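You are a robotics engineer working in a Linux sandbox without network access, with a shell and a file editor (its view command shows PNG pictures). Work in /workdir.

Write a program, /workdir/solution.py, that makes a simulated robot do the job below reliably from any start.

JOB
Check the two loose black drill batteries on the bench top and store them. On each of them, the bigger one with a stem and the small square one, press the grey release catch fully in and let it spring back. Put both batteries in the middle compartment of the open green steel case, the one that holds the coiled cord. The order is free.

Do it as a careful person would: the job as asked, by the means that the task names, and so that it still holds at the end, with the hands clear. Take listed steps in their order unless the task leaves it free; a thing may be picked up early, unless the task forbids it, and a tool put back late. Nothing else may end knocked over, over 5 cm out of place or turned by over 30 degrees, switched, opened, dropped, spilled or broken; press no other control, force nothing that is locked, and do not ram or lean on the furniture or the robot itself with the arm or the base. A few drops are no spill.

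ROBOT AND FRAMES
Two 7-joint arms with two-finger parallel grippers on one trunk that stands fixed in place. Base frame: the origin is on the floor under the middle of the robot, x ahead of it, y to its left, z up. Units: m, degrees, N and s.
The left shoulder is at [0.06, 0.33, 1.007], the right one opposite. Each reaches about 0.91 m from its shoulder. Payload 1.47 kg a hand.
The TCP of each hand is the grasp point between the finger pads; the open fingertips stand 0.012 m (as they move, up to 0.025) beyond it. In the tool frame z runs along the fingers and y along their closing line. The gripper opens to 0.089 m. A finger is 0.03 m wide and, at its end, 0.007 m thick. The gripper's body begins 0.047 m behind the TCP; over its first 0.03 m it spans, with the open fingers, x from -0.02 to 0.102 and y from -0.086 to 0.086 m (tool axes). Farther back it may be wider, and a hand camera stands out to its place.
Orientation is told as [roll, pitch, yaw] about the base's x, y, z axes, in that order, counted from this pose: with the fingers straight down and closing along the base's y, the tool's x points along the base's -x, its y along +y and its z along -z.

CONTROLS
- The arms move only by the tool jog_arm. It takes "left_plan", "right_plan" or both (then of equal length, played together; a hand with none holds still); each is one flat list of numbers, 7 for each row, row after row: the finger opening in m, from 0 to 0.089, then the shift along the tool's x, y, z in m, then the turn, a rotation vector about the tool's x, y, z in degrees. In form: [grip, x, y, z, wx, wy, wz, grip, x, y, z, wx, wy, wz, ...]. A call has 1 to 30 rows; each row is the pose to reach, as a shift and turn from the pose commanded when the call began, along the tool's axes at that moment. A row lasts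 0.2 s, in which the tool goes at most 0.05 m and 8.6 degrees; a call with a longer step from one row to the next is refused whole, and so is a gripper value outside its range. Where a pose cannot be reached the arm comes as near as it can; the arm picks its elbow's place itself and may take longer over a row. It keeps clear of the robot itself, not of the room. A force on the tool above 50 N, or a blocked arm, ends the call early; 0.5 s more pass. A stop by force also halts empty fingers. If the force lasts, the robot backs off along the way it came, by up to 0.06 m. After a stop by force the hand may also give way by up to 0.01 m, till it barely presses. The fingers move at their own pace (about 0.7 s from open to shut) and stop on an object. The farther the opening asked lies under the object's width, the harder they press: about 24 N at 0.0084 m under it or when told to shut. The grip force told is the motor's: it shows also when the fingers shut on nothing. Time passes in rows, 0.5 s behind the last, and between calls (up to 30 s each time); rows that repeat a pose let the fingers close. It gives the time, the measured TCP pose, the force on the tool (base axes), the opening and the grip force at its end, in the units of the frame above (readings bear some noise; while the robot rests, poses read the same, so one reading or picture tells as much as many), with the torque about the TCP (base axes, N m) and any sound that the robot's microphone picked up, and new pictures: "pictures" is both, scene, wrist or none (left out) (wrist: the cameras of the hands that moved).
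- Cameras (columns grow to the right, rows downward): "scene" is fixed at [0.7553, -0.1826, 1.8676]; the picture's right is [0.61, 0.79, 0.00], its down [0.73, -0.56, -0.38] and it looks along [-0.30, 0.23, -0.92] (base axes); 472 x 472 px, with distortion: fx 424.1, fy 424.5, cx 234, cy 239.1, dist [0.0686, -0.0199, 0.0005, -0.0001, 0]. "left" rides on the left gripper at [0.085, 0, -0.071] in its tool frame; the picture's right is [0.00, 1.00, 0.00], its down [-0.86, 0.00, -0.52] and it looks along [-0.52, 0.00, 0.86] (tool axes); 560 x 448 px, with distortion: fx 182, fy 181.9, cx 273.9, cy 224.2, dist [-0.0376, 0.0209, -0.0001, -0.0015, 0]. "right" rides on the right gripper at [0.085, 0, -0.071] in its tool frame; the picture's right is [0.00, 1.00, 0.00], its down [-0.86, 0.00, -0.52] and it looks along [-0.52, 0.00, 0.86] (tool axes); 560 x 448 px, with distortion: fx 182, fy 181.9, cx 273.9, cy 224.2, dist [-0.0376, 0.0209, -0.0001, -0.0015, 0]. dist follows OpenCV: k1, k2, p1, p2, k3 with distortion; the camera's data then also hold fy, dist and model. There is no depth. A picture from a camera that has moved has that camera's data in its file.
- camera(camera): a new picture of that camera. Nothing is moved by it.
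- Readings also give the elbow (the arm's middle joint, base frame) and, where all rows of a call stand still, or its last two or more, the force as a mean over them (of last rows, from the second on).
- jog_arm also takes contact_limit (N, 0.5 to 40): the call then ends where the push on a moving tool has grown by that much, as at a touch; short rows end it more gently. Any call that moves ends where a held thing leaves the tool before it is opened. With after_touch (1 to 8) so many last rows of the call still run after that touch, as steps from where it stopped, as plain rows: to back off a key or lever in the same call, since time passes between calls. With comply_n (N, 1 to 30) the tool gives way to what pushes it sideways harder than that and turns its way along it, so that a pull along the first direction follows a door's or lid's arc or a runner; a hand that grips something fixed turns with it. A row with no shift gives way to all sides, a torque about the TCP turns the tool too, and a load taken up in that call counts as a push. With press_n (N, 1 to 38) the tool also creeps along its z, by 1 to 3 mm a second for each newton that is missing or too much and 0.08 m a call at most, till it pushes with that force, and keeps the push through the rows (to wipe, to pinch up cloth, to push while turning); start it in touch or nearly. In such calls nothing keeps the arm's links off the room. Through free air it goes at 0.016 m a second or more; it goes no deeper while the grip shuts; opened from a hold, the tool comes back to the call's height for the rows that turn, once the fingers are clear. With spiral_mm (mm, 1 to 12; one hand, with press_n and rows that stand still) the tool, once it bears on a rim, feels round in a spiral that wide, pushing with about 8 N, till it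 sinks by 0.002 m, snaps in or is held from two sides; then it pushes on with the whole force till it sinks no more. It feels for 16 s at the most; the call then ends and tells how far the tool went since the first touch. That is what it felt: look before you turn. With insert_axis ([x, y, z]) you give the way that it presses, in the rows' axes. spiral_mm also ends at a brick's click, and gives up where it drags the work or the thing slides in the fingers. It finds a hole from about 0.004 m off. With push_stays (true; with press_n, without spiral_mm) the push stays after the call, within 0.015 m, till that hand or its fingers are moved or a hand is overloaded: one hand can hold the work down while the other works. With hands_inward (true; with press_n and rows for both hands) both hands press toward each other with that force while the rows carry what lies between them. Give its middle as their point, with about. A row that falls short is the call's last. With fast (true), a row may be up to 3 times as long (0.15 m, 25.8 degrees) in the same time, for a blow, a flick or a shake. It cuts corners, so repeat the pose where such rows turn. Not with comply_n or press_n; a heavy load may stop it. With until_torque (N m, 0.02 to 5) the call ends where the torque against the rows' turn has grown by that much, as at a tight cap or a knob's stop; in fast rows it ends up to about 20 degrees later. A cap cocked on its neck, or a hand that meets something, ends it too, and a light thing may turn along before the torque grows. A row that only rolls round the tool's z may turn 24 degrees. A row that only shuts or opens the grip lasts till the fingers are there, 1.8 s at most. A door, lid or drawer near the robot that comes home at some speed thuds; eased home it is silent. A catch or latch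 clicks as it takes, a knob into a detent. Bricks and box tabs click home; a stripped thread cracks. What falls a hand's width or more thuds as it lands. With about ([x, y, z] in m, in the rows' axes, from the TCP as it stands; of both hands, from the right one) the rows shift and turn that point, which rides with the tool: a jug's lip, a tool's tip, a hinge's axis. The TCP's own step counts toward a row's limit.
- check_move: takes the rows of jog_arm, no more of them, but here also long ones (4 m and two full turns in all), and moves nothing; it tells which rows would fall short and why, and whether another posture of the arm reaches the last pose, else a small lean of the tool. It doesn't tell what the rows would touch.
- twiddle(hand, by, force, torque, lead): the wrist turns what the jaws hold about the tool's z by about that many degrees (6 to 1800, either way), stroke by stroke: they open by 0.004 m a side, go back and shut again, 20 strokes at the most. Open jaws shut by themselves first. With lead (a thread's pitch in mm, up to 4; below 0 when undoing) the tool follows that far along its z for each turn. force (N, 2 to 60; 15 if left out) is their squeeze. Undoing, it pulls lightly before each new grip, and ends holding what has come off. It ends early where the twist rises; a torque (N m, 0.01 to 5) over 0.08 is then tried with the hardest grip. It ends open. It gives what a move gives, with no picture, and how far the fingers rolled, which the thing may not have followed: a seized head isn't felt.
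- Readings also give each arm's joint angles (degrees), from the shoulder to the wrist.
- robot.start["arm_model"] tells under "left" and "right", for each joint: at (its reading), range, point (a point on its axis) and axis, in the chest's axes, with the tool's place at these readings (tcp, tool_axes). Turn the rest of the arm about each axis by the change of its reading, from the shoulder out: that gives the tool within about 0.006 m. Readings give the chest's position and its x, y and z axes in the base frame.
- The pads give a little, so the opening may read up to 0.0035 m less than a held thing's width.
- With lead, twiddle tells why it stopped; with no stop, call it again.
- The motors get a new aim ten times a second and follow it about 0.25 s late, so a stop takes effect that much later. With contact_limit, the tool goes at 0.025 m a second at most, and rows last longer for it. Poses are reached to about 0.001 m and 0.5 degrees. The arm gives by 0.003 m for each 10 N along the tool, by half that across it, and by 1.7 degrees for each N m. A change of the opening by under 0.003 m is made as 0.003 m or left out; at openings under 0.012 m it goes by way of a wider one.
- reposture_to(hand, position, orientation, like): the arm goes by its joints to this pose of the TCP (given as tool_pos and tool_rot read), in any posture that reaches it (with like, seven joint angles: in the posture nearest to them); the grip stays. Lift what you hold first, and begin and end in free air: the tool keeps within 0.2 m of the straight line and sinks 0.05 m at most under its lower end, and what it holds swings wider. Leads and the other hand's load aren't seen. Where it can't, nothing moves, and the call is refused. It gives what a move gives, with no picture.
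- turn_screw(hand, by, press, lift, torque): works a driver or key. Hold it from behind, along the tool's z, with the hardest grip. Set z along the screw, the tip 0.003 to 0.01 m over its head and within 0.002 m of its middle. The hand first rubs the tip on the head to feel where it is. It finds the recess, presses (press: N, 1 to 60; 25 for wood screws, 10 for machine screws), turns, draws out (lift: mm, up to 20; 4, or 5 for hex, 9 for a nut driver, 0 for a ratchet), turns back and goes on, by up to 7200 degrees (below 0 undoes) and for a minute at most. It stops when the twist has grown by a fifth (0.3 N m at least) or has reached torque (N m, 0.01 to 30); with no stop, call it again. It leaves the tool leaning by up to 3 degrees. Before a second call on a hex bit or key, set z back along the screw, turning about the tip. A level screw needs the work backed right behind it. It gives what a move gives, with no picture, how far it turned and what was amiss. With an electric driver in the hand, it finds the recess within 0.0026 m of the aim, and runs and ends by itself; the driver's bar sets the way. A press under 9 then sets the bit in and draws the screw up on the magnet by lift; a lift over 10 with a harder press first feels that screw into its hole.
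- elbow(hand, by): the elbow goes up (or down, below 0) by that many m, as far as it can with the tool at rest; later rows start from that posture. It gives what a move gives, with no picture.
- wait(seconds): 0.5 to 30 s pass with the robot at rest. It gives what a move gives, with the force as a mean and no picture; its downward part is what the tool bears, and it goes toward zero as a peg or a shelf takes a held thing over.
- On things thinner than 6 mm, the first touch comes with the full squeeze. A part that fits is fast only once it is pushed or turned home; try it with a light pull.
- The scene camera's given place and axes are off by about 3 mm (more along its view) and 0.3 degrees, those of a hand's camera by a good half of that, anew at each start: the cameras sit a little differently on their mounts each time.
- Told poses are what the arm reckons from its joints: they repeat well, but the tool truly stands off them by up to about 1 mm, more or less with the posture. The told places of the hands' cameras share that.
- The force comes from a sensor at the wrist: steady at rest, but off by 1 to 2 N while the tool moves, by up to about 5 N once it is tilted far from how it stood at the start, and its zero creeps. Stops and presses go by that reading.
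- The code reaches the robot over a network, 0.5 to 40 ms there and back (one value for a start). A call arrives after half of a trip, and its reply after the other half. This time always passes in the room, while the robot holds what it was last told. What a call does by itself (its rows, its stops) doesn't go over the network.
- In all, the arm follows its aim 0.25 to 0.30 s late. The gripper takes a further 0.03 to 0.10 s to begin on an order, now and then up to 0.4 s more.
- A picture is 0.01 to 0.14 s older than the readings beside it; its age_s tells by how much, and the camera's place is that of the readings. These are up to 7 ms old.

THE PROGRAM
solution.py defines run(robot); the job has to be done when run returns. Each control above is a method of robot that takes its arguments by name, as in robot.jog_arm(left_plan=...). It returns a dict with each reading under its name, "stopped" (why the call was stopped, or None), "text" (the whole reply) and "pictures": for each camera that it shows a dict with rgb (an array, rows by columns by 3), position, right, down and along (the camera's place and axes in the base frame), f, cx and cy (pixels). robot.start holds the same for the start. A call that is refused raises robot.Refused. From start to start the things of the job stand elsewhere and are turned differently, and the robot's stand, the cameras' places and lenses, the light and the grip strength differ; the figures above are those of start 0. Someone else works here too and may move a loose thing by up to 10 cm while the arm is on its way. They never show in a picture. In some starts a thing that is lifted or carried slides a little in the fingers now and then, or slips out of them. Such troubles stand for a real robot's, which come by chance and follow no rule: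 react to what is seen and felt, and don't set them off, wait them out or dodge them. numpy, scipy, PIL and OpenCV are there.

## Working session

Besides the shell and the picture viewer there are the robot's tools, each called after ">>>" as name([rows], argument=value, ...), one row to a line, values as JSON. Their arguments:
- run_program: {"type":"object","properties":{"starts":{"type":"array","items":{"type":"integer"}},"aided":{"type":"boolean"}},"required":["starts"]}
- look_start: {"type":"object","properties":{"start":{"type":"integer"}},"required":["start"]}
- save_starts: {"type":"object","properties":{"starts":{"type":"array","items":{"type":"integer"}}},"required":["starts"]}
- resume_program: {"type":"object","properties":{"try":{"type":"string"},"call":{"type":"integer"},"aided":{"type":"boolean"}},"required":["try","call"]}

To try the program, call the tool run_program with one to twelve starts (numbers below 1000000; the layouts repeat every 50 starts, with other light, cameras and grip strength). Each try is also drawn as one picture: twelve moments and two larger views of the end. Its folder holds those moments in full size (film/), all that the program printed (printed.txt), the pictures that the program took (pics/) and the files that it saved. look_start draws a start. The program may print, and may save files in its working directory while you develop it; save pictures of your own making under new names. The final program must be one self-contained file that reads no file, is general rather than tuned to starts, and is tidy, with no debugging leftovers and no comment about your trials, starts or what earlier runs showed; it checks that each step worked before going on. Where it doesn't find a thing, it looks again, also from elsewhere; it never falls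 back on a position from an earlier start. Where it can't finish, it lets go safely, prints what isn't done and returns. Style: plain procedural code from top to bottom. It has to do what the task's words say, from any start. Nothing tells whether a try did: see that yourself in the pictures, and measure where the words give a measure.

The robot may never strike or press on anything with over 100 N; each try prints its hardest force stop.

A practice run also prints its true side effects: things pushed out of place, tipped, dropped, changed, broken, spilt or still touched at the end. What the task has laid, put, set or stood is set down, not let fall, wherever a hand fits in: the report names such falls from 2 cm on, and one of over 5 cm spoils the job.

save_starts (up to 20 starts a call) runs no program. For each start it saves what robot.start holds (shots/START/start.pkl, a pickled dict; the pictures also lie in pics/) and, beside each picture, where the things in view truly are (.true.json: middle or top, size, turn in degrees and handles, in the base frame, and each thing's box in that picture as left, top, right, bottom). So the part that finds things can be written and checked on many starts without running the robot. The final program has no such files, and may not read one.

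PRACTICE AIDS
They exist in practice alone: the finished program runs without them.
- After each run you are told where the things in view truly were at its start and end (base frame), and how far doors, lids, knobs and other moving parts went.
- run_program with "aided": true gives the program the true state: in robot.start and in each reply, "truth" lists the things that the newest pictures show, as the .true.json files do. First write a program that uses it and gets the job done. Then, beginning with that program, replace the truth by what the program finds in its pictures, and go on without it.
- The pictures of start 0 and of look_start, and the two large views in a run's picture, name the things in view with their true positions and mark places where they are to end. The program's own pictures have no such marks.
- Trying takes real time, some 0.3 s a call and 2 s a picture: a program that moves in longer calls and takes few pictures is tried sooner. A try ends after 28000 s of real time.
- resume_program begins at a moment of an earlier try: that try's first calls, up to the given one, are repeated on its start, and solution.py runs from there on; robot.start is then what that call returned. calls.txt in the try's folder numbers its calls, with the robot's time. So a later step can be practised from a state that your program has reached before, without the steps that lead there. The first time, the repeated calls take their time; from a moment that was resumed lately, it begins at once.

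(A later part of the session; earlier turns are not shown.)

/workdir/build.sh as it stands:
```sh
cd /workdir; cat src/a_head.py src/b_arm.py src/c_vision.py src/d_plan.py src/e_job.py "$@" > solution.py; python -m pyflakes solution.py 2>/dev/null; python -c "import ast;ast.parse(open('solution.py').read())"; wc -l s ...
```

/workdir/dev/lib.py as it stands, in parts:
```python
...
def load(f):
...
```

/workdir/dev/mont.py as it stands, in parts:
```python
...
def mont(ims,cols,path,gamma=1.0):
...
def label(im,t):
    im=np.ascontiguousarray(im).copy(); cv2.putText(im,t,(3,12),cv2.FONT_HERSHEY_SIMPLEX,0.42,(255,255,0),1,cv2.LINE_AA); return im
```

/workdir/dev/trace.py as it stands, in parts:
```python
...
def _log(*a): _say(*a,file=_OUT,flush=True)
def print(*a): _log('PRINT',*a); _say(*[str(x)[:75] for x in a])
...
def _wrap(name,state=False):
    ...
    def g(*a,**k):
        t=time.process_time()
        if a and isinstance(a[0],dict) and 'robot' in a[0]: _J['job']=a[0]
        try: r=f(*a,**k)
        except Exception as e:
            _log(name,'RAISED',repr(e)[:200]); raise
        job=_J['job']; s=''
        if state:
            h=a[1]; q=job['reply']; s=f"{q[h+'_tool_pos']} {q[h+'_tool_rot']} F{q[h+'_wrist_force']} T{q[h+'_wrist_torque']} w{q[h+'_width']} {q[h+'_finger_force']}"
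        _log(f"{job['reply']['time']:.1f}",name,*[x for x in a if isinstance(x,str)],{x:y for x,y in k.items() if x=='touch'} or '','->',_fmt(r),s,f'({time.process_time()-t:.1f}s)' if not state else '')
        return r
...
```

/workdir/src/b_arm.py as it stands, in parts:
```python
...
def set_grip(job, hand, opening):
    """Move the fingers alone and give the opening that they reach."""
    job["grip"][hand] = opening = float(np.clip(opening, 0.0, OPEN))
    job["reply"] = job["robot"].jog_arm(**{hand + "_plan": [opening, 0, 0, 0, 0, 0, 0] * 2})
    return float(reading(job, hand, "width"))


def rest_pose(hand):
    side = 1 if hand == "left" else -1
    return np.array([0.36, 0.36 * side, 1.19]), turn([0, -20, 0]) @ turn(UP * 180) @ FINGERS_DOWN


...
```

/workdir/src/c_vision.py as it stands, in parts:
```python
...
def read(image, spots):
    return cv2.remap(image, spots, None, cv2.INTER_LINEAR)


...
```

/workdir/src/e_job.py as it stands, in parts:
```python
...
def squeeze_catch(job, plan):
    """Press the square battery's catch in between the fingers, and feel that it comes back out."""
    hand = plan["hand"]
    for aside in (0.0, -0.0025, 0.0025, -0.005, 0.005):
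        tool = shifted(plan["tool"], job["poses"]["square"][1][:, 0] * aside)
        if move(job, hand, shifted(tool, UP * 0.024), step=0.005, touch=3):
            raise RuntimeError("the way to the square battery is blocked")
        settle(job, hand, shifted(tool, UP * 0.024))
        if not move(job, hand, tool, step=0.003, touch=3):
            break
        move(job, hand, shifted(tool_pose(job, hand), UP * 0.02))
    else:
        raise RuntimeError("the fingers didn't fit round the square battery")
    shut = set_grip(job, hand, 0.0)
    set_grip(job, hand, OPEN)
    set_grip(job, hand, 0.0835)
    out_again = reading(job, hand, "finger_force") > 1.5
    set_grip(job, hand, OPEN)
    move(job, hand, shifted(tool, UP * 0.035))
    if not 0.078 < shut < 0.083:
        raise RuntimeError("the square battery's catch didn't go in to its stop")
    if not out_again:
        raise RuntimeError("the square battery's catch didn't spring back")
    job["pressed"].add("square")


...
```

>>> run_program(starts=[1,5,7,8,9,10,11,12])

```text
start 1: the program ran to its end; ended at 274 s after 224 calls; force stops 0; side effects: none; picture: runs/011_start1/film.png
truly, at the start (base frame, m): stem battery catch middle [0.58, -0.21, 0.921], turned to -0.0 degrees (shut 0.0, open 7.0); stem battery middle [0.607, -0.21, 0.886], turned -90.0 degrees; steel case middle bay top [0.467, 0.155, 0.854], turned -90.0 degrees; square battery catch middle [0.42, -0.324, 0.891], turned to -0.0 degrees (shut 0.0, open 7.0); square battery middle [0.44, -0.29, 0.873], turned 59.0 degrees; steel drill case latch middle [0.354, 0.0, 0.902], turned to 172.0 degrees (shut 0.0, open 172.0); steel case handle middle [0.329, 0.147, 0.897], turned to 28.2 degrees (shut 0.0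, open 85.0); box charger cord middle [0.465, 0.175, 0.871]; old cordless drill trigger middle [0.563, 0.054, 0.883], slid to -0.0 (shut 0.0, open 0.008); box charger plug middle [0.546, 0.105, 0.871], turned -174.0 degrees; steel drill case middle [0.506, 0.15, 0.896], turned -90.0 degrees; old cordless drill middle [0.556, 0.055, 0.883], turned 90.0 degrees; steel drill case latch middle [0.354, 0.3, 0.902], turned to 172.0 degrees (shut 0.0, open 172.0); box charger middle [0.488, 0.292, 0.903], turned -90.0 degrees; steel drill case lid middle [0.734, 0.15, 1.06], turned to 121.0 degrees (shut 0.0, open 121.0); old cordless drill chuck middle [0.608, 0.162, 0.882], turned to 0.4 degrees (shut 0.0, open 360.0)
truly, at the end (base frame, m): stem battery catch middle [0.433, 0.106, 0.932], turned to -0.0 degrees (shut 0.0, open 7.0); stem battery middle [0.433, 0.137, 0.9], turned 0.0 degrees; steel case middle bay top [0.467, 0.155, 0.854], turned -90.0 degrees; square battery catch middle [0.5, 0.153, 0.907], turned to -0.0 degrees (shut 0.0, open 7.0); square battery middle [0.498, 0.19, 0.885], turned 91.0 degrees; steel drill case latch middle [0.354, 0.3, 0.902], turned to 172.0 degrees (shut 0.0, open 172.0); box charger middle [0.488, 0.292, 0.903], turned -90.0 degrees; steel case handle middle [0.329, 0.147, 0.897], turned to 28.5 degrees (shut 0.0, open 85.0); compact drill trigger middle [0.577, 0.472, 0.905], slid to -0.0 (shut 0.0, open 0.008); compact drill middle [0.561, 0.473, 0.905], turned 90.0 degrees; steel drill case middle [0.506, 0.15, 0.896], turned -90.0 degrees; box charger cord middle [0.463, 0.173, 0.865]; old cordless drill chuck middle [0.608, 0.162, 0.882], turned to 0.4 degrees (shut 0.0, open 360.0); box charger plug middle [0.546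, 0.105, 0.871], turned 71.0 degrees; steel drill case lid middle [0.734, 0.15, 1.06], turned to 121.0 degrees (shut 0.0, open 121.0)
truly, parts that move: stem battery catch turns from 0 (shut) to 7 (open) degrees: -0 at the start, -0 to 7 on the way, -0 at the end; square battery catch turns from 0 (shut) to 7 (open) degrees: -0 at the start, -0 to 7 on the way, -0 at the end; steel drill case latch turns from 0 (shut) to 172 (open) degrees: 172 at the start, 172 to 172 on the way, 172 at the end; steel case handle turns from 0 (shut) to 85 (open) degrees: 28.2 at the start, 28.2 to 28.5 on the way, 28.5 at the end; old cordless drill trigger slides from 0 (shut) to 8 (open) mm: -0 at the start, -0 to -0 on the way, -0 at the end; steel drill case latch turns from 0 (shut) to 172 (open) degrees: 172 at the start, 172 to 172 on the way, 172 at the end; steel drill case lid turns from 0 (shut) to 121 (open) degrees: 121 at the start, 121 to 121 on the way, 121 at the end; old cordless drill chuck turns from 0 (shut) to 360 (open) degrees: 0.4 at the start, 0.4 to 0.4 on the way, 0.4 at the end
Setback: the fingertips missed the stem battery's catch
Both catches are pressed and both batteries are stored.

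start 5: the program ran to its end; ended at 256 s after 185 calls; force stops 0; side effects: none; picture: runs/011_start5/film.png
truly, at the start (base frame, m): stem battery catch middle [0.63, -0.16, 0.921], turned to -0.0 degrees (shut 0.0, open 7.0); stem battery middle [0.657, -0.16, 0.886], turned -90.0 degrees; steel case middle bay top [0.517, 0.205, 0.854], turned -90.0 degrees; square battery catch middle [0.415, -0.229, 0.891], turned to -0.0 degrees (shut 0.0, open 7.0); square battery middle [0.451, -0.244, 0.873], turned -23.0 degrees; steel drill case latch middle [0.404, 0.05, 0.902], turned to 172.0 degrees (shut 0.0, open 172.0); steel case handle middle [0.379, 0.197, 0.897], turned to 28.2 degrees (shut 0.0, open 85.0); box charger cord middle [0.515, 0.225, 0.871]; steel drill case latch middle [0.404, 0.35, 0.902], turned to 172.0 degrees (shut 0.0, open 172.0); old cordless drill trigger middle [0.613, 0.104, 0.883], slid to -0.0 (shut 0.0, open 0.008); box charger plug middle [0.596, 0.155, 0.871], turned -174.0 degrees; old cordless drill middle [0.606, 0.105, 0.883], turned 90.0 degrees; steel drill case middle [0.556, 0.2, 0.896], turned -90.0 degrees
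truly, at the end (base frame, m): stem battery catch middle [0.482, 0.158, 0.932], turned to -0.0 degrees (shut 0.0, open 7.0); stem battery middle [0.482, 0.189, 0.9], turned 0.0 degrees; steel case middle bay top [0.517, 0.205, 0.854], turned -90.0 degrees; square battery catch middle [0.557, 0.208, 0.907], turned to -0.0 degrees (shut 0.0, open 7.0); square battery middle [0.556, 0.245, 0.885], turned 91.0 degrees; steel drill case latch middle [0.404, 0.35, 0.902], turned to 172.0 degrees (shut 0.0, open 172.0); steel case handle middle [0.379, 0.197, 0.897], turned to 28.6 degrees (shut 0.0, open 85.0); box charger middle [0.538, 0.342, 0.903], turned -90.0 degrees; box charger cord middle [0.513, 0.222, 0.864]; steel drill case middle [0.556, 0.2, 0.896], turned -90.0 degrees; steel drill case latch middle [0.404, 0.05, 0.902], turned to 172.0 degrees (shut 0.0, open 172.0); compact drill middle [0.611, 0.523, 0.905], turned 90.0 degrees; box charger plug middle [0.596, 0.155, 0.871], turned 84.0 degrees
truly, parts that move: stem battery catch turns from 0 (shut) to 7 (open) degrees: -0 at the start, -0 to 7 on the way, -0 at the end; square battery catch turns from 0 (shut) to 7 (open) degrees: -0 at the start, -0 to 7 on the way, -0 at the end; steel drill case latch turns from 0 (shut) to 172 (open) degrees: 172 at the start, 172 to 172 on the way, 172 at the end; steel case handle turns from 0 (shut) to 85 (open) degrees: 28.2 at the start, 28.2 to 28.6 on the way, 28.6 at the end; steel drill case latch turns from 0 (shut) to 172 (open) degrees: 172 at the start, 172 to 172 on the way, 172 at the end; old cordless drill trigger slides from 0 (shut) to 8 (open) mm: -0 at the start, -0 to -0 on the way, -0 at the end; compact drill trigger slides from 0 (shut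) to 8 (open) mm: -0 at the start, -0 to -0 on the way, -0 at the end; steel drill case lid turns from 0 (shut) to 121 (open) degrees: 121 at the start, 121 to 121 on the way, 121 at the end
Setback: the square battery's catch didn't spring back
Both catches are pressed and both batteries are stored.

start 7: the program ran to its end; ended at 319 s after 215 calls; force stops 0; side effects: none; picture: runs/011_start7/film.png
truly, at the start (base frame, m): stem battery catch middle [0.58, -0.21, 0.921], turned to -0.0 degrees (shut 0.0, open 7.0); stem battery middle [0.607, -0.21, 0.886], turned -90.0 degrees; steel case middle bay top [0.467, 0.155, 0.854], turned -90.0 degrees; square battery catch middle [0.453, -0.316, 0.891], turned to -0.0 degrees (shut 0.0, open 7.0); square battery middle [0.441, -0.279, 0.873], turned 108.0 degrees; steel drill case latch middle [0.354, 0.0, 0.902], turned to 172.0 degrees (shut 0.0, open 172.0); steel case handle middle [0.329, 0.147, 0.897], turned to 28.2 degrees (shut 0.0, open 85.0); box charger cord middle [0.465, 0.175, 0.871]; box charger plug middle [0.546, 0.105, 0.871], turned -174.0 degrees; old cordless drill trigger middle [0.563, 0.054, 0.883], slid to -0.0 (shut 0.0, open 0.008); steel drill case latch middle [0.354, 0.3, 0.902], turned to 172.0 degrees (shut 0.0, open 172.0); steel drill case middle [0.506, 0.15, 0.896], turned -90.0 degrees; old cordless drill middle [0.556, 0.055, 0.883], turned 90.0 degrees; box charger middle [0.488, 0.292, 0.903], turned -90.0 degrees; old cordless drill chuck middle [0.608, 0.162, 0.882], turned to 0.4 degrees (shut 0.0, open 360.0); old cordless drill direction switch middle [0.64, 0.08, 0.882], slid to 0.0 (shut 0.0, open 0.012)
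truly, at the end (base frame, m): stem battery catch middle [0.439, 0.105, 0.932], turned to -0.0 degrees (shut 0.0, open 7.0); stem battery middle [0.438, 0.136, 0.899], turned 1.0 degrees; steel case middle bay top [0.467, 0.155, 0.854], turned -90.0 degrees; square battery catch middle [0.511, 0.155, 0.908], turned to -0.0 degrees (shut 0.0, open 7.0); square battery middle [0.509, 0.192, 0.885], turned 91.0 degrees; steel drill case latch middle [0.354, 0.3, 0.902], turned to 172.0 degrees (shut 0.0, open 172.0); box charger middle [0.488, 0.292, 0.903], turned -90.0 degrees; steel case handle middle [0.329, 0.147, 0.897], turned to 28.5 degrees (shut 0.0, open 85.0); compact drill middle [0.561, 0.473, 0.905], turned 90.0 degrees; steel drill case middle [0.506, 0.15, 0.896], turned -90.0 degrees; box charger cord middle [0.463, 0.172, 0.865]; box charger plug middle [0.545, 0.106, 0.876], turned -92.0 degrees; old cordless drill chuck middle [0.608, 0.162, 0.882], turned to 0.4 degrees (shut 0.0, open 360.0); steel drill case lid middle [0.734, 0.15, 1.06], turned to 121.0 degrees (shut 0.0, open 121.0)
truly, parts that move: stem battery catch turns from 0 (shut) to 7 (open) degrees: -0 at the start, -0 to 7 on the way, -0 at the end; square battery catch turns from 0 (shut) to 7 (open) degrees: -0 at the start, -0 to 7 on the way, -0 at the end; steel drill case latch turns from 0 (shut) to 172 (open) degrees: 172 at the start, 172 to 172 on the way, 172 at the end; steel case handle turns from 0 (shut) to 85 (open) degrees: 28.2 at the start, 28.2 to 28.5 on the way, 28.5 at the end; old cordless drill trigger slides from 0 (shut) to 8 (open) mm: -0 at the start, -0 to -0 on the way, -0 at the end; steel drill case latch turns from 0 (shut) to 172 (open) degrees: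 172 at the start, 172 to 172 on the way, 172 at the end; old cordless drill chuck turns from 0 (shut) to 360 (open) degrees: 0.4 at the start, 0.4 to 0.4 on the way, 0.4 at the end; old cordless drill direction switch slides from 0 (shut) to 12 (open) mm: 0 at the start, 0 to 0 on the way, 0 at the end
Setback: stopped in row 5 (right hand): the held thing left the tool; the c
Setback: stopped in row 5 (right hand): the held thing left the tool; the c
Both catches are pressed and both batteries are stored.

start 8: the program ran to its end; ended at 197 s after 139 calls; force stops 0; side effects: none; picture: runs/011_start8/film.png
truly, at the start (base frame, m): stem battery catch middle [0.63, -0.21, 0.921], turned to -0.0 degrees (shut 0.0, open 7.0); stem battery middle [0.657, -0.21, 0.886], turned -90.0 degrees; steel case middle bay top [0.517, 0.155, 0.854], turned -90.0 degrees; square battery catch middle [0.417, -0.219, 0.891], turned to -0.0 degrees (shut 0.0, open 7.0); square battery middle [0.451, -0.239, 0.873], turned -31.0 degrees; steel case handle middle [0.379, 0.147, 0.897], turned to 28.2 degrees (shut 0.0, open 85.0); steel drill case latch middle [0.404, 0.0, 0.902], turned to 172.0 degrees (shut 0.0, open 172.0); box charger cord middle [0.515, 0.175, 0.871]; steel drill case latch middle [0.404, 0.3, 0.902], turned to 172.0 degrees (shut 0.0, open 172.0); steel drill case middle [0.556, 0.15, 0.896], turned -90.0 degrees; box charger plug middle [0.595, 0.105, 0.871], turned -174.0 degrees; box charger middle [0.537, 0.292, 0.903], turned -90.0 degrees; old cordless drill trigger middle [0.613, 0.054, 0.883], slid to -0.0 (shut 0.0, open 0.008); old cordless drill middle [0.606, 0.055, 0.883], turned 90.0 degrees; old cordless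 drill chuck middle [0.658, 0.162, 0.882], turned to 0.4 degrees (shut 0.0, open 360.0); steel drill case lid middle [0.784, 0.15, 1.06], turned to 121.0 degrees (shut 0.0, open 121.0)
truly, at the end (base frame, m): stem battery catch middle [0.48, 0.106, 0.932], turned to -0.0 degrees (shut 0.0, open 7.0); stem battery middle [0.479, 0.137, 0.9], turned 2.0 degrees; steel case middle bay top [0.517, 0.155, 0.854], turned -90.0 degrees; square battery catch middle [0.547, 0.15, 0.907], turned to -0.0 degrees (shut 0.0, open 7.0); square battery middle [0.547, 0.189, 0.887], turned 90.0 degrees; steel drill case latch middle [0.404, 0.3, 0.902], turned to 172.0 degrees (shut 0.0, open 172.0); box charger middle [0.537, 0.292, 0.903], turned -90.0 degrees; steel case handle middle [0.379, 0.147, 0.897], turned to 28.4 degrees (shut 0.0, open 85.0); box charger cord middle [0.516, 0.173, 0.864]; steel drill case middle [0.556, 0.15, 0.896], turned -90.0 degrees; compact drill middle [0.611, 0.473, 0.905], turned 90.0 degrees
truly, parts that move: stem battery catch turns from 0 (shut) to 7 (open) degrees: -0 at the start, -0 to 7 on the way, -0 at the end; square battery catch turns from 0 (shut) to 7 (open) degrees: -0 at the start, -0 to 7 on the way, -0 at the end; steel case handle turns from 0 (shut) to 85 (open) degrees: 28.2 at the start, 28.2 to 28.4 on the way, 28.4 at the end; steel drill case latch turns from 0 (shut) to 172 (open) degrees: 172 at the start, 172 to 172 on the way, 172 at the end; steel drill case latch turns from 0 (shut) to 172 (open) degrees: 172 at the start, 172 to 172 on the way, 172 at the end; old cordless drill trigger slides from 0 (shut) to 8 (open) mm: -0 at the start, -0 to -0 on the way, -0 at the end; old cordless drill chuck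 turns from 0 (shut) to 360 (open) degrees: 0.4 at the start, 0.4 to 0.4 on the way, 0.4 at the end; steel drill case lid turns from 0 (shut) to 121 (open) degrees: 121 at the start, 121 to 121 on the way, 121 at the end
Both catches are pressed and both batteries are stored.

start 9: the program ran to its end; ended at 199 s after 146 calls; force stops 0; side effects: none; picture: runs/011_start9/film.png
truly, at the start (base frame, m): stem battery catch middle [0.58, -0.21, 0.921], turned to -0.0 degrees (shut 0.0, open 7.0); stem battery middle [0.607, -0.21, 0.886], turned -90.0 degrees; steel case middle bay top [0.467, 0.155, 0.854], turned -90.0 degrees; square battery catch middle [0.526, -0.354, 0.891], turned to -0.0 degrees (shut 0.0, open 7.0); square battery middle [0.537, -0.392, 0.873], turned -74.0 degrees; steel drill case latch middle [0.354, 0.0, 0.902], turned to 172.0 degrees (shut 0.0, open 172.0); steel case handle middle [0.329, 0.147, 0.897], turned to 28.2 degrees (shut 0.0, open 85.0); box charger cord middle [0.465, 0.175, 0.871]; old cordless drill trigger middle [0.563, 0.054, 0.883], slid to -0.0 (shut 0.0, open 0.008); box charger plug middle [0.545, 0.105, 0.871], turned -174.0 degrees; old cordless drill middle [0.556, 0.055, 0.883], turned 90.0 degrees; steel drill case latch middle [0.354, 0.3, 0.902], turned to 172.0 degrees (shut 0.0, open 172.0); steel drill case middle [0.506, 0.15, 0.896], turned -90.0 degrees; box charger middle [0.487, 0.292, 0.903], turned -90.0 degrees
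truly, at the end (base frame, m): stem battery catch middle [0.429, 0.107, 0.932], turned to -0.0 degrees (shut 0.0, open 7.0); stem battery middle [0.428, 0.138, 0.9], turned 3.0 degrees; steel case middle bay top [0.467, 0.155, 0.854], turned -90.0 degrees; square battery catch middle [0.494, 0.233, 0.906], turned to -0.0 degrees (shut 0.0, open 7.0); square battery middle [0.494, 0.194, 0.888], turned -90.0 degrees; steel drill case latch middle [0.354, 0.3, 0.902], turned to 172.0 degrees (shut 0.0, open 172.0); box charger middle [0.487, 0.292, 0.903], turned -90.0 degrees; steel case handle middle [0.329, 0.147, 0.897], turned to 28.4 degrees (shut 0.0, open 85.0); compact drill middle [0.561, 0.473, 0.905], turned 90.0 degrees; steel drill case middle [0.506, 0.15, 0.896], turned -90.0 degrees; box charger cord middle [0.466, 0.174, 0.864]; old cordless drill chuck middle [0.608, 0.162, 0.882], turned to 0.4 degrees (shut 0.0, open 360.0); box charger plug middle [0.546, 0.105, 0.871], turned 81.0 degrees; steel drill case lid middle [0.734, 0.15, 1.06], turned to 121.0 degrees (shut 0.0, open 121.0)
truly, parts that move: stem battery catch turns from 0 (shut) to 7 (open) degrees: -0 at the start, -0 to 7 on the way, -0 at the end; square battery catch turns from 0 (shut) to 7 (open) degrees: -0 at the start, -0 to 7 on the way, -0 at the end; steel drill case latch turns from 0 (shut) to 172 (open) degrees: 172 at the start, 172 to 172 on the way, 172 at the end; steel case handle turns from 0 (shut) to 85 (open) degrees: 28.2 at the start, 28.2 to 28.4 on the way, 28.4 at the end; old cordless drill trigger slides from 0 (shut) to 8 (open) mm: -0 at the start, -0 to -0 on the way, -0 at the end; steel drill case latch turns from 0 (shut) to 172 (open) degrees: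 172 at the start, 172 to 172 on the way, 172 at the end; steel drill case latch turns from 0 (shut) to 172 (open) degrees: 172 at the start, 172 to 172 on the way, 172 at the end; compact drill trigger slides from 0 (shut) to 8 (open) mm: -0 at the start, -0 to -0 on the way, -0 at the end
Both catches are pressed and both batteries are stored.

start 10: the program ran to its end; ended at 189 s after 130 calls; force stops 0; side effects: none; picture: runs/011_start10/film.png
truly, at the start (base frame, m): stem battery catch middle [0.58, -0.21, 0.921], turned to -0.0 degrees (shut 0.0, open 7.0); stem battery middle [0.607, -0.21, 0.886], turned -90.0 degrees; steel case middle bay top [0.467, 0.155, 0.854], turned -90.0 degrees; square battery catch middle [0.393, -0.313, 0.891], turned to -0.0 degrees (shut 0.0, open 7.0); square battery middle [0.432, -0.308, 0.873], turned 7.0 degrees; steel drill case latch middle [0.354, 0.0, 0.902], turned to 172.0 degrees (shut 0.0, open 172.0); steel case handle middle [0.329, 0.147, 0.897], turned to 28.2 degrees (shut 0.0, open 85.0); box charger cord middle [0.465, 0.175, 0.871]; old cordless drill trigger middle [0.563, 0.054, 0.883], slid to -0.0 (shut 0.0, open 0.008); box charger plug middle [0.545, 0.105, 0.871], turned -174.0 degrees; old cordless drill middle [0.556, 0.055, 0.883], turned 90.0 degrees; steel drill case middle [0.506, 0.15, 0.896], turned -90.0 degrees; steel drill case latch middle [0.354, 0.3, 0.902], turned to 172.0 degrees (shut 0.0, open 172.0); sanding block middle [0.68, -0.35, 0.865], turned -10.0 degrees; box charger middle [0.487, 0.292, 0.903], turned -90.0 degrees; old cordless drill chuck middle [0.608, 0.162, 0.882], turned to 0.4 degrees (shut 0.0, open 360.0)
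truly, at the end (base frame, m): stem battery catch middle [0.431, 0.107, 0.931], turned to -0.0 degrees (shut 0.0, open 7.0); stem battery middle [0.428, 0.138, 0.9], turned 4.0 degrees; steel case middle bay top [0.467, 0.155, 0.854], turned -90.0 degrees; square battery catch middle [0.51, 0.155, 0.907], turned to -0.0 degrees (shut 0.0, open 7.0); square battery middle [0.506, 0.193, 0.887], turned 90.0 degrees; steel drill case latch middle [0.354, 0.3, 0.902], turned to 172.0 degrees (shut 0.0, open 172.0); box charger middle [0.487, 0.292, 0.903], turned -90.0 degrees; steel case handle middle [0.329, 0.147, 0.897], turned to 28.6 degrees (shut 0.0, open 85.0); compact drill middle [0.561, 0.473, 0.905], turned 90.0 degrees; steel drill case middle [0.506, 0.15, 0.896], turned -90.0 degrees; box charger cord middle [0.465, 0.173, 0.865]; old cordless drill chuck middle [0.608, 0.162, 0.882], turned to 0.4 degrees (shut 0.0, open 360.0); box charger plug middle [0.546, 0.105, 0.871], turned 115.0 degrees; steel drill case lid middle [0.734, 0.15, 1.06], turned to 121.0 degrees (shut 0.0, open 121.0)
truly, parts that move: stem battery catch turns from 0 (shut) to 7 (open) degrees: -0 at the start, -0 to 7 on the way, -0 at the end; square battery catch turns from 0 (shut) to 7 (open) degrees: -0 at the start, -0 to 7 on the way, -0 at the end; steel drill case latch turns from 0 (shut) to 172 (open) degrees: 172 at the start, 172 to 172 on the way, 172 at the end; steel case handle turns from 0 (shut) to 85 (open) degrees: 28.2 at the start, 28.2 to 28.6 on the way, 28.6 at the end; old cordless drill trigger slides from 0 (shut) to 8 (open) mm: -0 at the start, -0 to -0 on the way, -0 at the end; steel drill case latch turns from 0 (shut) to 172 (open) degrees: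 172 at the start, 172 to 172 on the way, 172 at the end; old cordless drill chuck turns from 0 (shut) to 360 (open) degrees: 0.4 at the start, 0.4 to 0.4 on the way, 0.4 at the end; old cordless drill direction switch slides from 0 (shut) to 12 (open) mm: 0 at the start, 0 to 0 on the way, 0 at the end
Both catches are pressed and both batteries are stored.

start 11: the program ran to its end; ended at 272 s after 208 calls; force stops 0; side effects: none; picture: runs/011_start11/film.png
truly, at the start (base frame, m): stem battery catch middle [0.58, -0.26, 0.921], turned to -0.0 degrees (shut 0.0, open 7.0); stem battery middle [0.607, -0.26, 0.886], turned -90.0 degrees; steel case middle bay top [0.467, 0.105, 0.854], turned -90.0 degrees; square battery catch middle [0.479, -0.254, 0.891], turned to -0.0 degrees (shut 0.0, open 7.0); square battery middle [0.454, -0.224, 0.873], turned 130.0 degrees; steel drill case latch middle [0.354, -0.05, 0.902], turned to 172.0 degrees (shut 0.0, open 172.0); steel case handle middle [0.329, 0.097, 0.897], turned to 28.2 degrees (shut 0.0, open 85.0); box charger cord middle [0.465, 0.125, 0.871]; steel drill case latch middle [0.354, 0.25, 0.902], turned to 172.0 degrees (shut 0.0, open 172.0); steel drill case middle [0.506, 0.1, 0.896], turned -90.0 degrees; box charger plug middle [0.546, 0.055, 0.871], turned -174.0 degrees; old cordless drill trigger middle [0.563, 0.004, 0.883], slid to -0.0 (shut 0.0, open 0.008); box charger middle [0.488, 0.242, 0.903], turned -90.0 degrees; old cordless drill middle [0.556, 0.005, 0.883], turned 90.0 degrees; old cordless drill chuck middle [0.608, 0.112, 0.882], turned to 0.4 degrees (shut 0.0, open 360.0); steel drill case lid middle [0.734, 0.1, 1.06], turned to 121.0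 degrees (shut 0.0, open 121.0)
truly, at the end (base frame, m): stem battery catch middle [0.438, 0.055, 0.932], turned to -0.0 degrees (shut 0.0, open 7.0); stem battery middle [0.437, 0.086, 0.899], turned 1.0 degrees; steel case middle bay top [0.467, 0.105, 0.854], turned -90.0 degrees; square battery catch middle [0.492, 0.183, 0.906], turned to -0.0 degrees (shut 0.0, open 7.0); square battery middle [0.493, 0.144, 0.888], turned -89.0 degrees; steel drill case latch middle [0.354, 0.25, 0.902], turned to 172.0 degrees (shut 0.0, open 172.0); box charger middle [0.488, 0.242, 0.903], turned -90.0 degrees; compact drill trigger middle [0.577, 0.422, 0.905], slid to -0.0 (shut 0.0, open 0.008); compact drill middle [0.561, 0.423, 0.905], turned 90.0 degrees; steel case handle middle [0.329, 0.097, 0.897], turned to 28.5 degrees (shut 0.0, open 85.0); steel drill case middle [0.506, 0.1, 0.896], turned -90.0 degrees; box charger cord middle [0.463, 0.122, 0.865]; steel drill case latch middle [0.354, -0.05, 0.902], turned to 172.0 degrees (shut 0.0, open 172.0); moulded drill case middle [0.521, 0.614, 0.877], turned -90.0 degrees
truly, parts that move: stem battery catch turns from 0 (shut) to 7 (open) degrees: -0 at the start, -0 to 7 on the way, -0 at the end; square battery catch turns from 0 (shut) to 7 (open) degrees: -0 at the start, -0 to 7 on the way, -0 at the end; steel drill case latch turns from 0 (shut) to 172 (open) degrees: 172 at the start, 172 to 172 on the way, 172 at the end; steel case handle turns from 0 (shut) to 85 (open) degrees: 28.2 at the start, 28.2 to 28.5 on the way, 28.5 at the end; steel drill case latch turns from 0 (shut) to 172 (open) degrees: 172 at the start, 172 to 172 on the way, 172 at the end; old cordless drill trigger slides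 from 0 (shut) to 8 (open) mm: -0 at the start, -0 to -0 on the way, -0 at the end; old cordless drill chuck turns from 0 (shut) to 360 (open) degrees: 0.4 at the start, 0.4 to 0.4 on the way, 0.4 at the end; steel drill case lid turns from 0 (shut) to 121 (open) degrees: 121 at the start, 121 to 121 on the way, 121 at the end
Setback: the square battery's catch didn't spring back
Both catches are pressed and both batteries are stored.

start 12: the program ran to its end; ended at 442 s after 310 calls; force stops 0; side effects: none; picture: runs/011_start12/film.png
truly, at the start (base frame, m): stem battery catch middle [0.58, -0.16, 0.921], turned to -0.0 degrees (shut 0.0, open 7.0); stem battery middle [0.607, -0.16, 0.886], turned -90.0 degrees; steel case middle bay top [0.467, 0.205, 0.854], turned -90.0 degrees; square battery catch middle [0.399, -0.323, 0.891], turned to -0.0 degrees (shut 0.0, open 7.0); square battery middle [0.423, -0.354, 0.873], turned -53.0 degrees; steel drill case latch middle [0.354, 0.05, 0.902], turned to 172.0 degrees (shut 0.0, open 172.0); steel drill case lid middle [0.734, 0.2, 1.06], turned to 121.0 degrees (shut 0.0, open 121.0); old cordless drill trigger middle [0.563, 0.104, 0.883], slid to -0.0 (shut 0.0, open 0.008); old cordless drill middle [0.556, 0.105, 0.883], turned 90.0 degrees; box charger plug middle [0.546, 0.155, 0.871], turned -174.0 degrees; steel case handle middle [0.329, 0.197, 0.897], turned to 28.2 degrees (shut 0.0, open 85.0); old cordless drill direction switch middle [0.64, 0.13, 0.882], slid to 0.0 (shut 0.0, open 0.012); box charger cord middle [0.465, 0.225, 0.871]; steel drill case middle [0.506, 0.2, 0.896], turned -90.0 degrees; old cordless drill chuck middle [0.608, 0.212, 0.882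], turned to 0.4 degrees (shut 0.0, open 360.0)
truly, at the end (base frame, m): stem battery catch middle [0.429, 0.159, 0.932], turned to -0.0 degrees (shut 0.0, open 7.0); stem battery middle [0.428, 0.191, 0.9], turned 3.0 degrees; steel case middle bay top [0.467, 0.205, 0.854], turned -90.0 degrees; square battery catch middle [0.511, 0.203, 0.907], turned to -0.0 degrees (shut 0.0, open 7.0); square battery middle [0.508, 0.242, 0.887], turned 90.0 degrees; steel drill case latch middle [0.354, 0.35, 0.902], turned to 172.0 degrees (shut 0.0, open 172.0); box charger middle [0.488, 0.342, 0.903], turned -90.0 degrees; steel case handle middle [0.329, 0.197, 0.897], turned to 28.4 degrees (shut 0.0, open 85.0); box charger cord middle [0.467, 0.222, 0.865]; steel drill case middle [0.506, 0.2, 0.896], turned -90.0 degrees; compact drill middle [0.561, 0.523, 0.905], turned 90.0 degrees; box charger plug middle [0.546, 0.155, 0.871], turned 121.0 degrees; old cordless drill chuck middle [0.608, 0.212, 0.882], turned to 0.4 degrees (shut 0.0, open 360.0); steel drill case latch middle [0.354, 0.05, 0.902], turned to 172.0 degrees (shut 0.0, open 172.0); steel drill case lid middle [0.734, 0.2, 1.06], turned to 121.0 degrees (shut 0.0, open 121.0)
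truly, parts that move: stem battery catch turns from 0 (shut) to 7 (open) degrees: -0 at the start, -0 to 7 on the way, -0 at the end; square battery catch turns from 0 (shut) to 7 (open) degrees: -0 at the start, -0 to 7 on the way, -0 at the end; steel drill case latch turns from 0 (shut) to 172 (open) degrees: 172 at the start, 172 to 172 on the way, 172 at the end; steel drill case lid turns from 0 (shut) to 121 (open) degrees: 121 at the start, 121 to 121 on the way, 121 at the end; old cordless drill trigger slides from 0 (shut) to 8 (open) mm: -0 at the start, -0 to -0 on the way, -0 at the end; steel case handle turns from 0 (shut) to 85 (open) degrees: 28.2 at the start, 28.2 to 28.4 on the way, 28.4 at the end; old cordless drill direction switch slides from 0 (shut) to 12 (open) mm: 0 at the start, 0 to 0 on the way, 0 at the end; old cordless drill chuck turns from 0 (shut) to 360 (open) degrees: 0.4 at the start, 0.4 to 0.4 on the way, 0.4 at the end
Setback: the square battery's catch didn't spring back
Setback: stopped in row 12 (right hand): the held thing left the tool; the 
Setback: the left arm fell short
Setback: stopped in row 4 (right hand): the held thing left the tool; the c
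Setback: stopped in row 17 (right hand): the held thing left the tool; the 
Both catches are pressed and both batteries are stored.
```

```bash
cd /workdir && f(){ cut -c1-250 | sed 's/ up \[0.0, 0.0, -\?1.0\]//g;s/np.float64//g'; }; for s in 5 11 12; do grep -B5 "PRINT.*spring" runs/011_start$s/log.txt | f; done; for s in 1 7 8 9 10; do grep -A2 -m1 "w0.08[12]" runs/011_start$s/log.txt | tail -1 | f; done; grep -v "fit_level\|refine_case\|find_\|fit_tumb" runs/011_start12/log.txt | grep -B14 -A6 "PRINT.*short" | f; grep -n "" runs/011_start12/calls.txt | sed -n 1,3p
```

```text
57.7 move right {'touch': 3} -> False [0.4484, -0.2408, 0.8916] [-0.1, 0.0, -114.4] F[0.4, 0.3, -0.2] T[-0.04, 0.06, 0.0] w0.0888 0.1 
58.8 set_grip right  -> 0.0818 [0.4489, -0.2402, 0.8936] [0.1, 0.0, -114.4] F[0.2, -0.2, 3.4] T[0.07, 0.13, 0.07] w0.0818 27.8 
60.0 set_grip right  -> 0.0888 [0.4489, -0.2402, 0.8924] [0.1, 0.0, -114.4] F[0.1, 0.2, -0.2] T[-0.03, 0.02, -0.01] w0.0888 0.0 
61.7 set_grip right  -> 0.0868 [0.449, -0.2411, 0.8923] [0.0, 0.0, -114.3] F[0.3, 0.3, -0.1] T[-0.03, 0.05, 0.0] w0.0868 0.1 
62.9 set_grip right  -> 0.0888 [0.4489, -0.2405, 0.8927] [-0.1, 0.0, -114.3] F[0.2, 0.1, 0.0] T[-0.02, 0.03, -0.01] w0.0888 0.0 
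PRINT Setback: the square battery's catch didn't spring back
57.0 move right {'touch': 3} -> False [0.4549, -0.2258, 0.8915] [-0.3, -0.2, -140.3] F[0.5, 0.4, 0.1] T[-0.05, 0.08, 0.01] w0.0888 0.0 
58.7 set_grip right  -> 0.0816 [0.455, -0.2255, 0.8931] [-0.2, -0.1, -140.3] F[-1.8, -0.6, 4.1] T[-0.01, 0.08, 0.01] w0.0816 27.8 
60.3 set_grip right  -> 0.0888 [0.455, -0.2255, 0.8931] [-0.2, -0.1, -140.3] F[0.1, -0.2, -0.1] T[0.04, 0.02, -0.01] w0.0888 0.1 
62.8 set_grip right  -> 0.0871 [0.455, -0.2249, 0.8937] [0.0, -0.2, -140.4] F[0.5, -0.2, 0.1] T[0.04, 0.09, 0.0] w0.0871 0.1 
63.9 set_grip right  -> 0.0888 [0.4552, -0.225, 0.8942] [0.0, -0.2, -140.4] F[-0.2, 0.1, 0.2] T[-0.01, -0.02, 0.0] w0.0888 0.1 
PRINT Setback: the square battery's catch didn't spring back
51.1 move right {'touch': 3} -> False [0.421, -0.3511, 0.8919] [0.0, 0.2, -143.9] F[-0.1, 0.0, 0.0] T[0.01, -0.03, 0.0] w0.0888 0.1 
52.8 set_grip right  -> 0.0816 [0.4219, -0.3521, 0.8937] [0.2, 0.3, -144.1] F[1.2, -0.8, 3.0] T[0.16, -0.14, -0.02] w0.0816 28.0 
53.9 set_grip right  -> 0.0888 [0.4206, -0.3509, 0.8918] [0.1, 0.0, -144.1] F[0.1, 0.1, -0.1] T[-0.02, 0.01, 0.0] w0.0888 0.1 
55.7 set_grip right  -> 0.0868 [0.4211, -0.3523, 0.8916] [0.1, 0.0, -144.1] F[-0.5, 0.2, -0.3] T[-0.03, -0.06, -0.01] w0.0868 0.0 
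56.8 set_grip right  -> 0.0888 [0.4211, -0.3522, 0.892] [0.0, 0.0, -144.1] F[-0.2, 0.0, -0.2] T[0.01, -0.04, 0.0] w0.0888 0.1 
PRINT Setback: the square battery's catch didn't spring back
54.9 set_grip right  -> 0.0853 [0.4393, -0.2941, 0.8921] [-0.1, 0.0, 150.3] F[0.1, 0.8, 0.1] T[0.01, 0.1, 0.01] w0.0853 4.0 
59.9 set_grip right  -> 0.0820 [0.4417, -0.2801, 0.8943] [0.0, 0.0, -161.2] F[-1.1, 1.1, 2.8] T[0.07, 0.12, -0.05] w0.082 8.1 
61.0 set_grip right  -> 0.0850 [0.4494, -0.2371, 0.8923] [0.5, -0.1, -123.1] F[0.4, -0.6, 0.7] T[0.06, 0.01, 0.04] w0.085 5.7 
59.8 set_grip right  -> 0.0816 [0.536, -0.3893, 0.8929] [-0.1, 0.1, -164.1] F[-0.3, -1.4, 1.7] T[0.0, 0.12, -0.04] w0.0816 11.6 
56.6 set_grip right  -> 0.0853 [0.4305, -0.3088, 0.8936] [0.2, 0.2, -82.9] F[-0.3, 0.0, 0.2] T[0.01, -0.06, -0.01] w0.0853 3.6 
198.0 next_step  -> (carry, {cost: 2.4622, name: stem, hand: right, tool: [[0.5034, -0.1301, 0.909] yaw 137.2], width: 0.0500, opening: 0.0720, place: [[0.4279, 0.1938, 0.896] yaw 89.8]})  (0.2s)
208.1 approach  -> True  (0.5s)
209.5 set_grip right  -> 0.0716 [0.5022, -0.1311, 0.9688] [-0.2, 0.1, -43.1] F[0.1, 0.3, 0.0] T[-0.05, 0.01, -0.01] w0.0716 0.0 
212.6 move right {'touch': 5} -> False [0.5033, -0.1312, 0.9086] [0.2, 0.1, -42.6] F[0.0, 0.0, 0.4] T[0.0, -0.03, -0.01] w0.0716 0.1 
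214.0 set_grip right  -> 0.0501 [0.5032, -0.1315, 0.9094] [0.3, 0.0, -42.6] F[-0.2, -0.3, 0.2] T[0.03, 0.03, 0.04] w0.0501 28.2 
224.3 move right {'touch': 8} -> True [0.4495, 0.1721, 0.9258] [0.1, 0.3, 0.2] F[-0.3, -1.3, 0.6] T[0.01, -0.04, 0.02] w0.0501 27.9 
225.4 nudge right  -> None [0.4493, 0.1721, 0.9253] [0.2, 0.2, 0.2] F[0.8, -1.9, 3.9] T[-0.04, -0.06, 0.04] w0.0501 27.9 
225.4 lower right  -> True [0.4493, 0.1721, 0.9253] [0.2, 0.2, 0.2] F[0.8, -1.9, 3.9] T[-0.04, -0.06, 0.04] w0.0501 27.9 
225.4 deliver  -> True  (0.1s)
227.4 set_grip right  -> 0.0576 [0.4494, 0.1717, 0.9269] [0.1, 0.2, 0.3] F[0.1, -0.5, 0.2] T[0.0, -0.01, 0.0] w0.0576 0.1 
231.0 set_grip right  -> 0.0888 [0.4488, 0.1726, 1.0246] [0.1, 0.2, 0.3] F[0.0, 0.1, -0.1] T[-0.02, -0.02, -0.01] w0.0888 0.0 
STOCK {'stem': ([-0.042, -0.014, 0.048], [0.1, -0.1, 1.0]), 'square': ([-0.045, -0.56, 0.019], [0.0, 0.0, 1.0])} {'stem'} {'right': (2.0), 'left': (1.5)} pic 63
259.6 next_step  -> (carry, {cost: 2.8000, name: square, hand: left, tool: [[0.4153, -0.3478, 0.8882] yaw -55.0 up [0.34, 0.0, -0.94]], width: 0.0560, opening: 0.0780, place: [[0.5021, 0.2421, 0.883] yaw -90.2]})  (0.2s)
approach RAISED RuntimeError('the left arm fell short')
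PRINT Setback: the left arm fell short
STOCK {'stem': ([-0.042, -0.013, 0.048], [0.1, -0.1, 1.0]), 'square': ([-0.044, -0.56, 0.019], [0.0, 0.0, 1.0])} {'stem'} {'right': (2.0), 'left': (1.5)} pic 72
295.1 next_step  -> (carry, {cost: 5.0000, name: square, hand: right, tool: [[0.4283, -0.3658, 0.8882] yaw -54.5 up [0.34, 0.0, -0.94]], width: 0.0560, opening: 0.0780, place: [[0.5021, 0.2421, 0.883] yaw 89.8]})  (0.7s)
303.1 approach  -> True  (0.3s)
304.4 set_grip right  -> 0.0776 [0.4276, -0.3674, 0.9476] [-0.2, 19.8, 125.5] F[0.2, 0.0, 0.5] T[0.0, 0.02, -0.01] w0.0776 0.0 
307.5 move right {'touch': 5} -> False [0.4295, -0.3677, 0.8883] [0.2, 20.2, 124.8] F[0.2, 0.0, 0.2] T[-0.01, 0.01, -0.01] w0.0776 0.1 
308.8 set_grip right  -> 0.0560 [0.4293, -0.3678, 0.8882] [0.1, 20.3, 124.8] F[0.7, -0.2, 0.1] T[-0.06, 0.04, 0.04] w0.056 28.3 
1:1 3.3 s reposture_to
2:2 6.6 s reposture_to
3:3 8.1 s wait
```

```bash
cd /workdir && awk '$2>255 && $2<272' runs/011_start12/calls.txt | cut -c1-200; python3 - <<'E'
import pickle,numpy as np,cv2,sys
sys.path.insert(0,'dev'); from mont import *
L=pickle.load(open('runs/011_start7/log.pkl','rb'))
I=[i for i,e in enumerate(L) if 'look_into_case' in e['by']]
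print(I)
ims=[]
for i in (I[1],I[-3],I[2],I[-2]):
    ims.append(label(cv2.resize(L[i]['pic']['rgb'][60:330,110:450],None,fx=1.8,fy=1.8,interpolation=cv2.INTER_CUBIC),str(i)))
mont(ims,2,'/tmp/v.png',0.6)
E
```

```text
186 255.5 s jog_arm
187 255.5 s camera
188 256.3 s jog_arm
189 258.2 s jog_arm
190 258.2 s camera
191 259.6 s jog_arm
192 259.6 s camera
193 263.6 s jog_arm
194 265.1 s jog_arm
195 269.6 s jog_arm
196 271.1 s wait
[0, 1, 2, 3, 4, 5, 6, 7, 8, 9, 26, 27, 28, 29, 42, 43, 44, 45, 55, 56, 57, 58, 66, 67, 68, 69]
```

View /tmp/v.png

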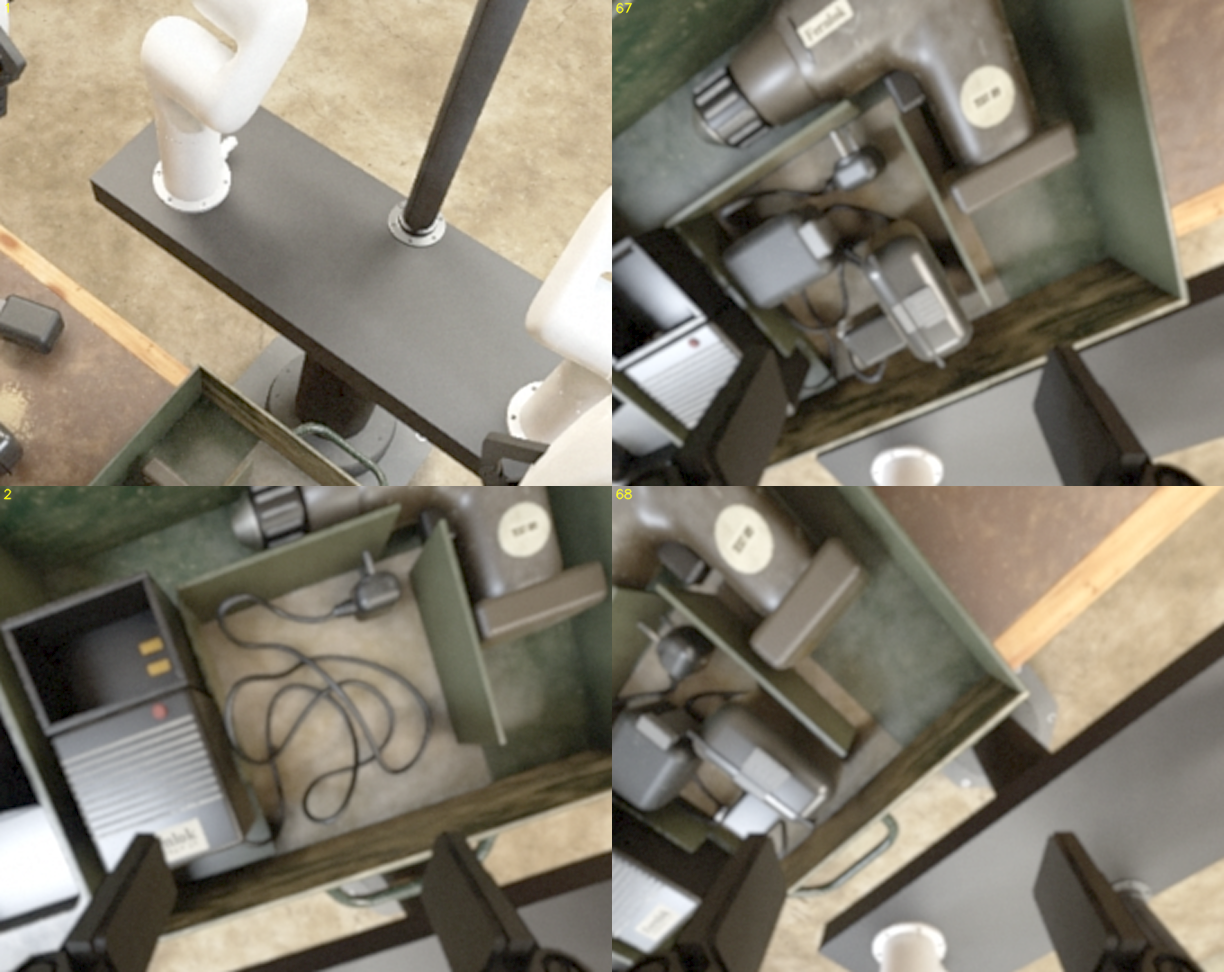

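```bash
cd /workdir && python3 - <<'E'
def sub(f,a,b):
    s=open(f).read(); assert s.count(a)==1,(f,a,s.count(a)); open(f,'w').write(s.replace(a,b))
sub('src/b_arm.py','np.array([0.36, 0.36 * side, 1.19])','np.array([0.29, 0.52 * side, 1.19])')
sub('src/e_job.py','set_grip(job, hand, 0.0835)','set_grip(job, hand, shut + 0.0006)')
sub('src/e_job.py','0.078 < shut < 0.083','0.0808 < shut < 0.083')
sub('dev/trace.py',"_log(name,'RAISED',repr(e)[:200]); raise","_log(name,'RAISED',repr(e)[:200],'|',_J['job']['reply']['text'][:300].replace('\\n',' ')); raise")
E
sh build.sh dev/trace.py
cat > dev/brief.sh <<'E'
#!/bin/sh
# short account of runs: setbacks, plans and final stock
for d in "$@"; do echo "== $d"; grep "PRINT Setb\|PRINT Stop\|CRASH\|RAISED\|Traceback" $d/log.txt | grep -v "^move RAISED\|^lower RAISED" | cut -c1-170; grep -A2 "w0.08[12][0-9]* 2[0-9]" $d/log.txt | grep -o "w0.08.*" | tr '\n' ' '; echo; grep STOCK $d/log.txt | tail -1 | cut -c1-130; done
E
chmod +x dev/brief.sh
```

```text
1488 solution.py
```

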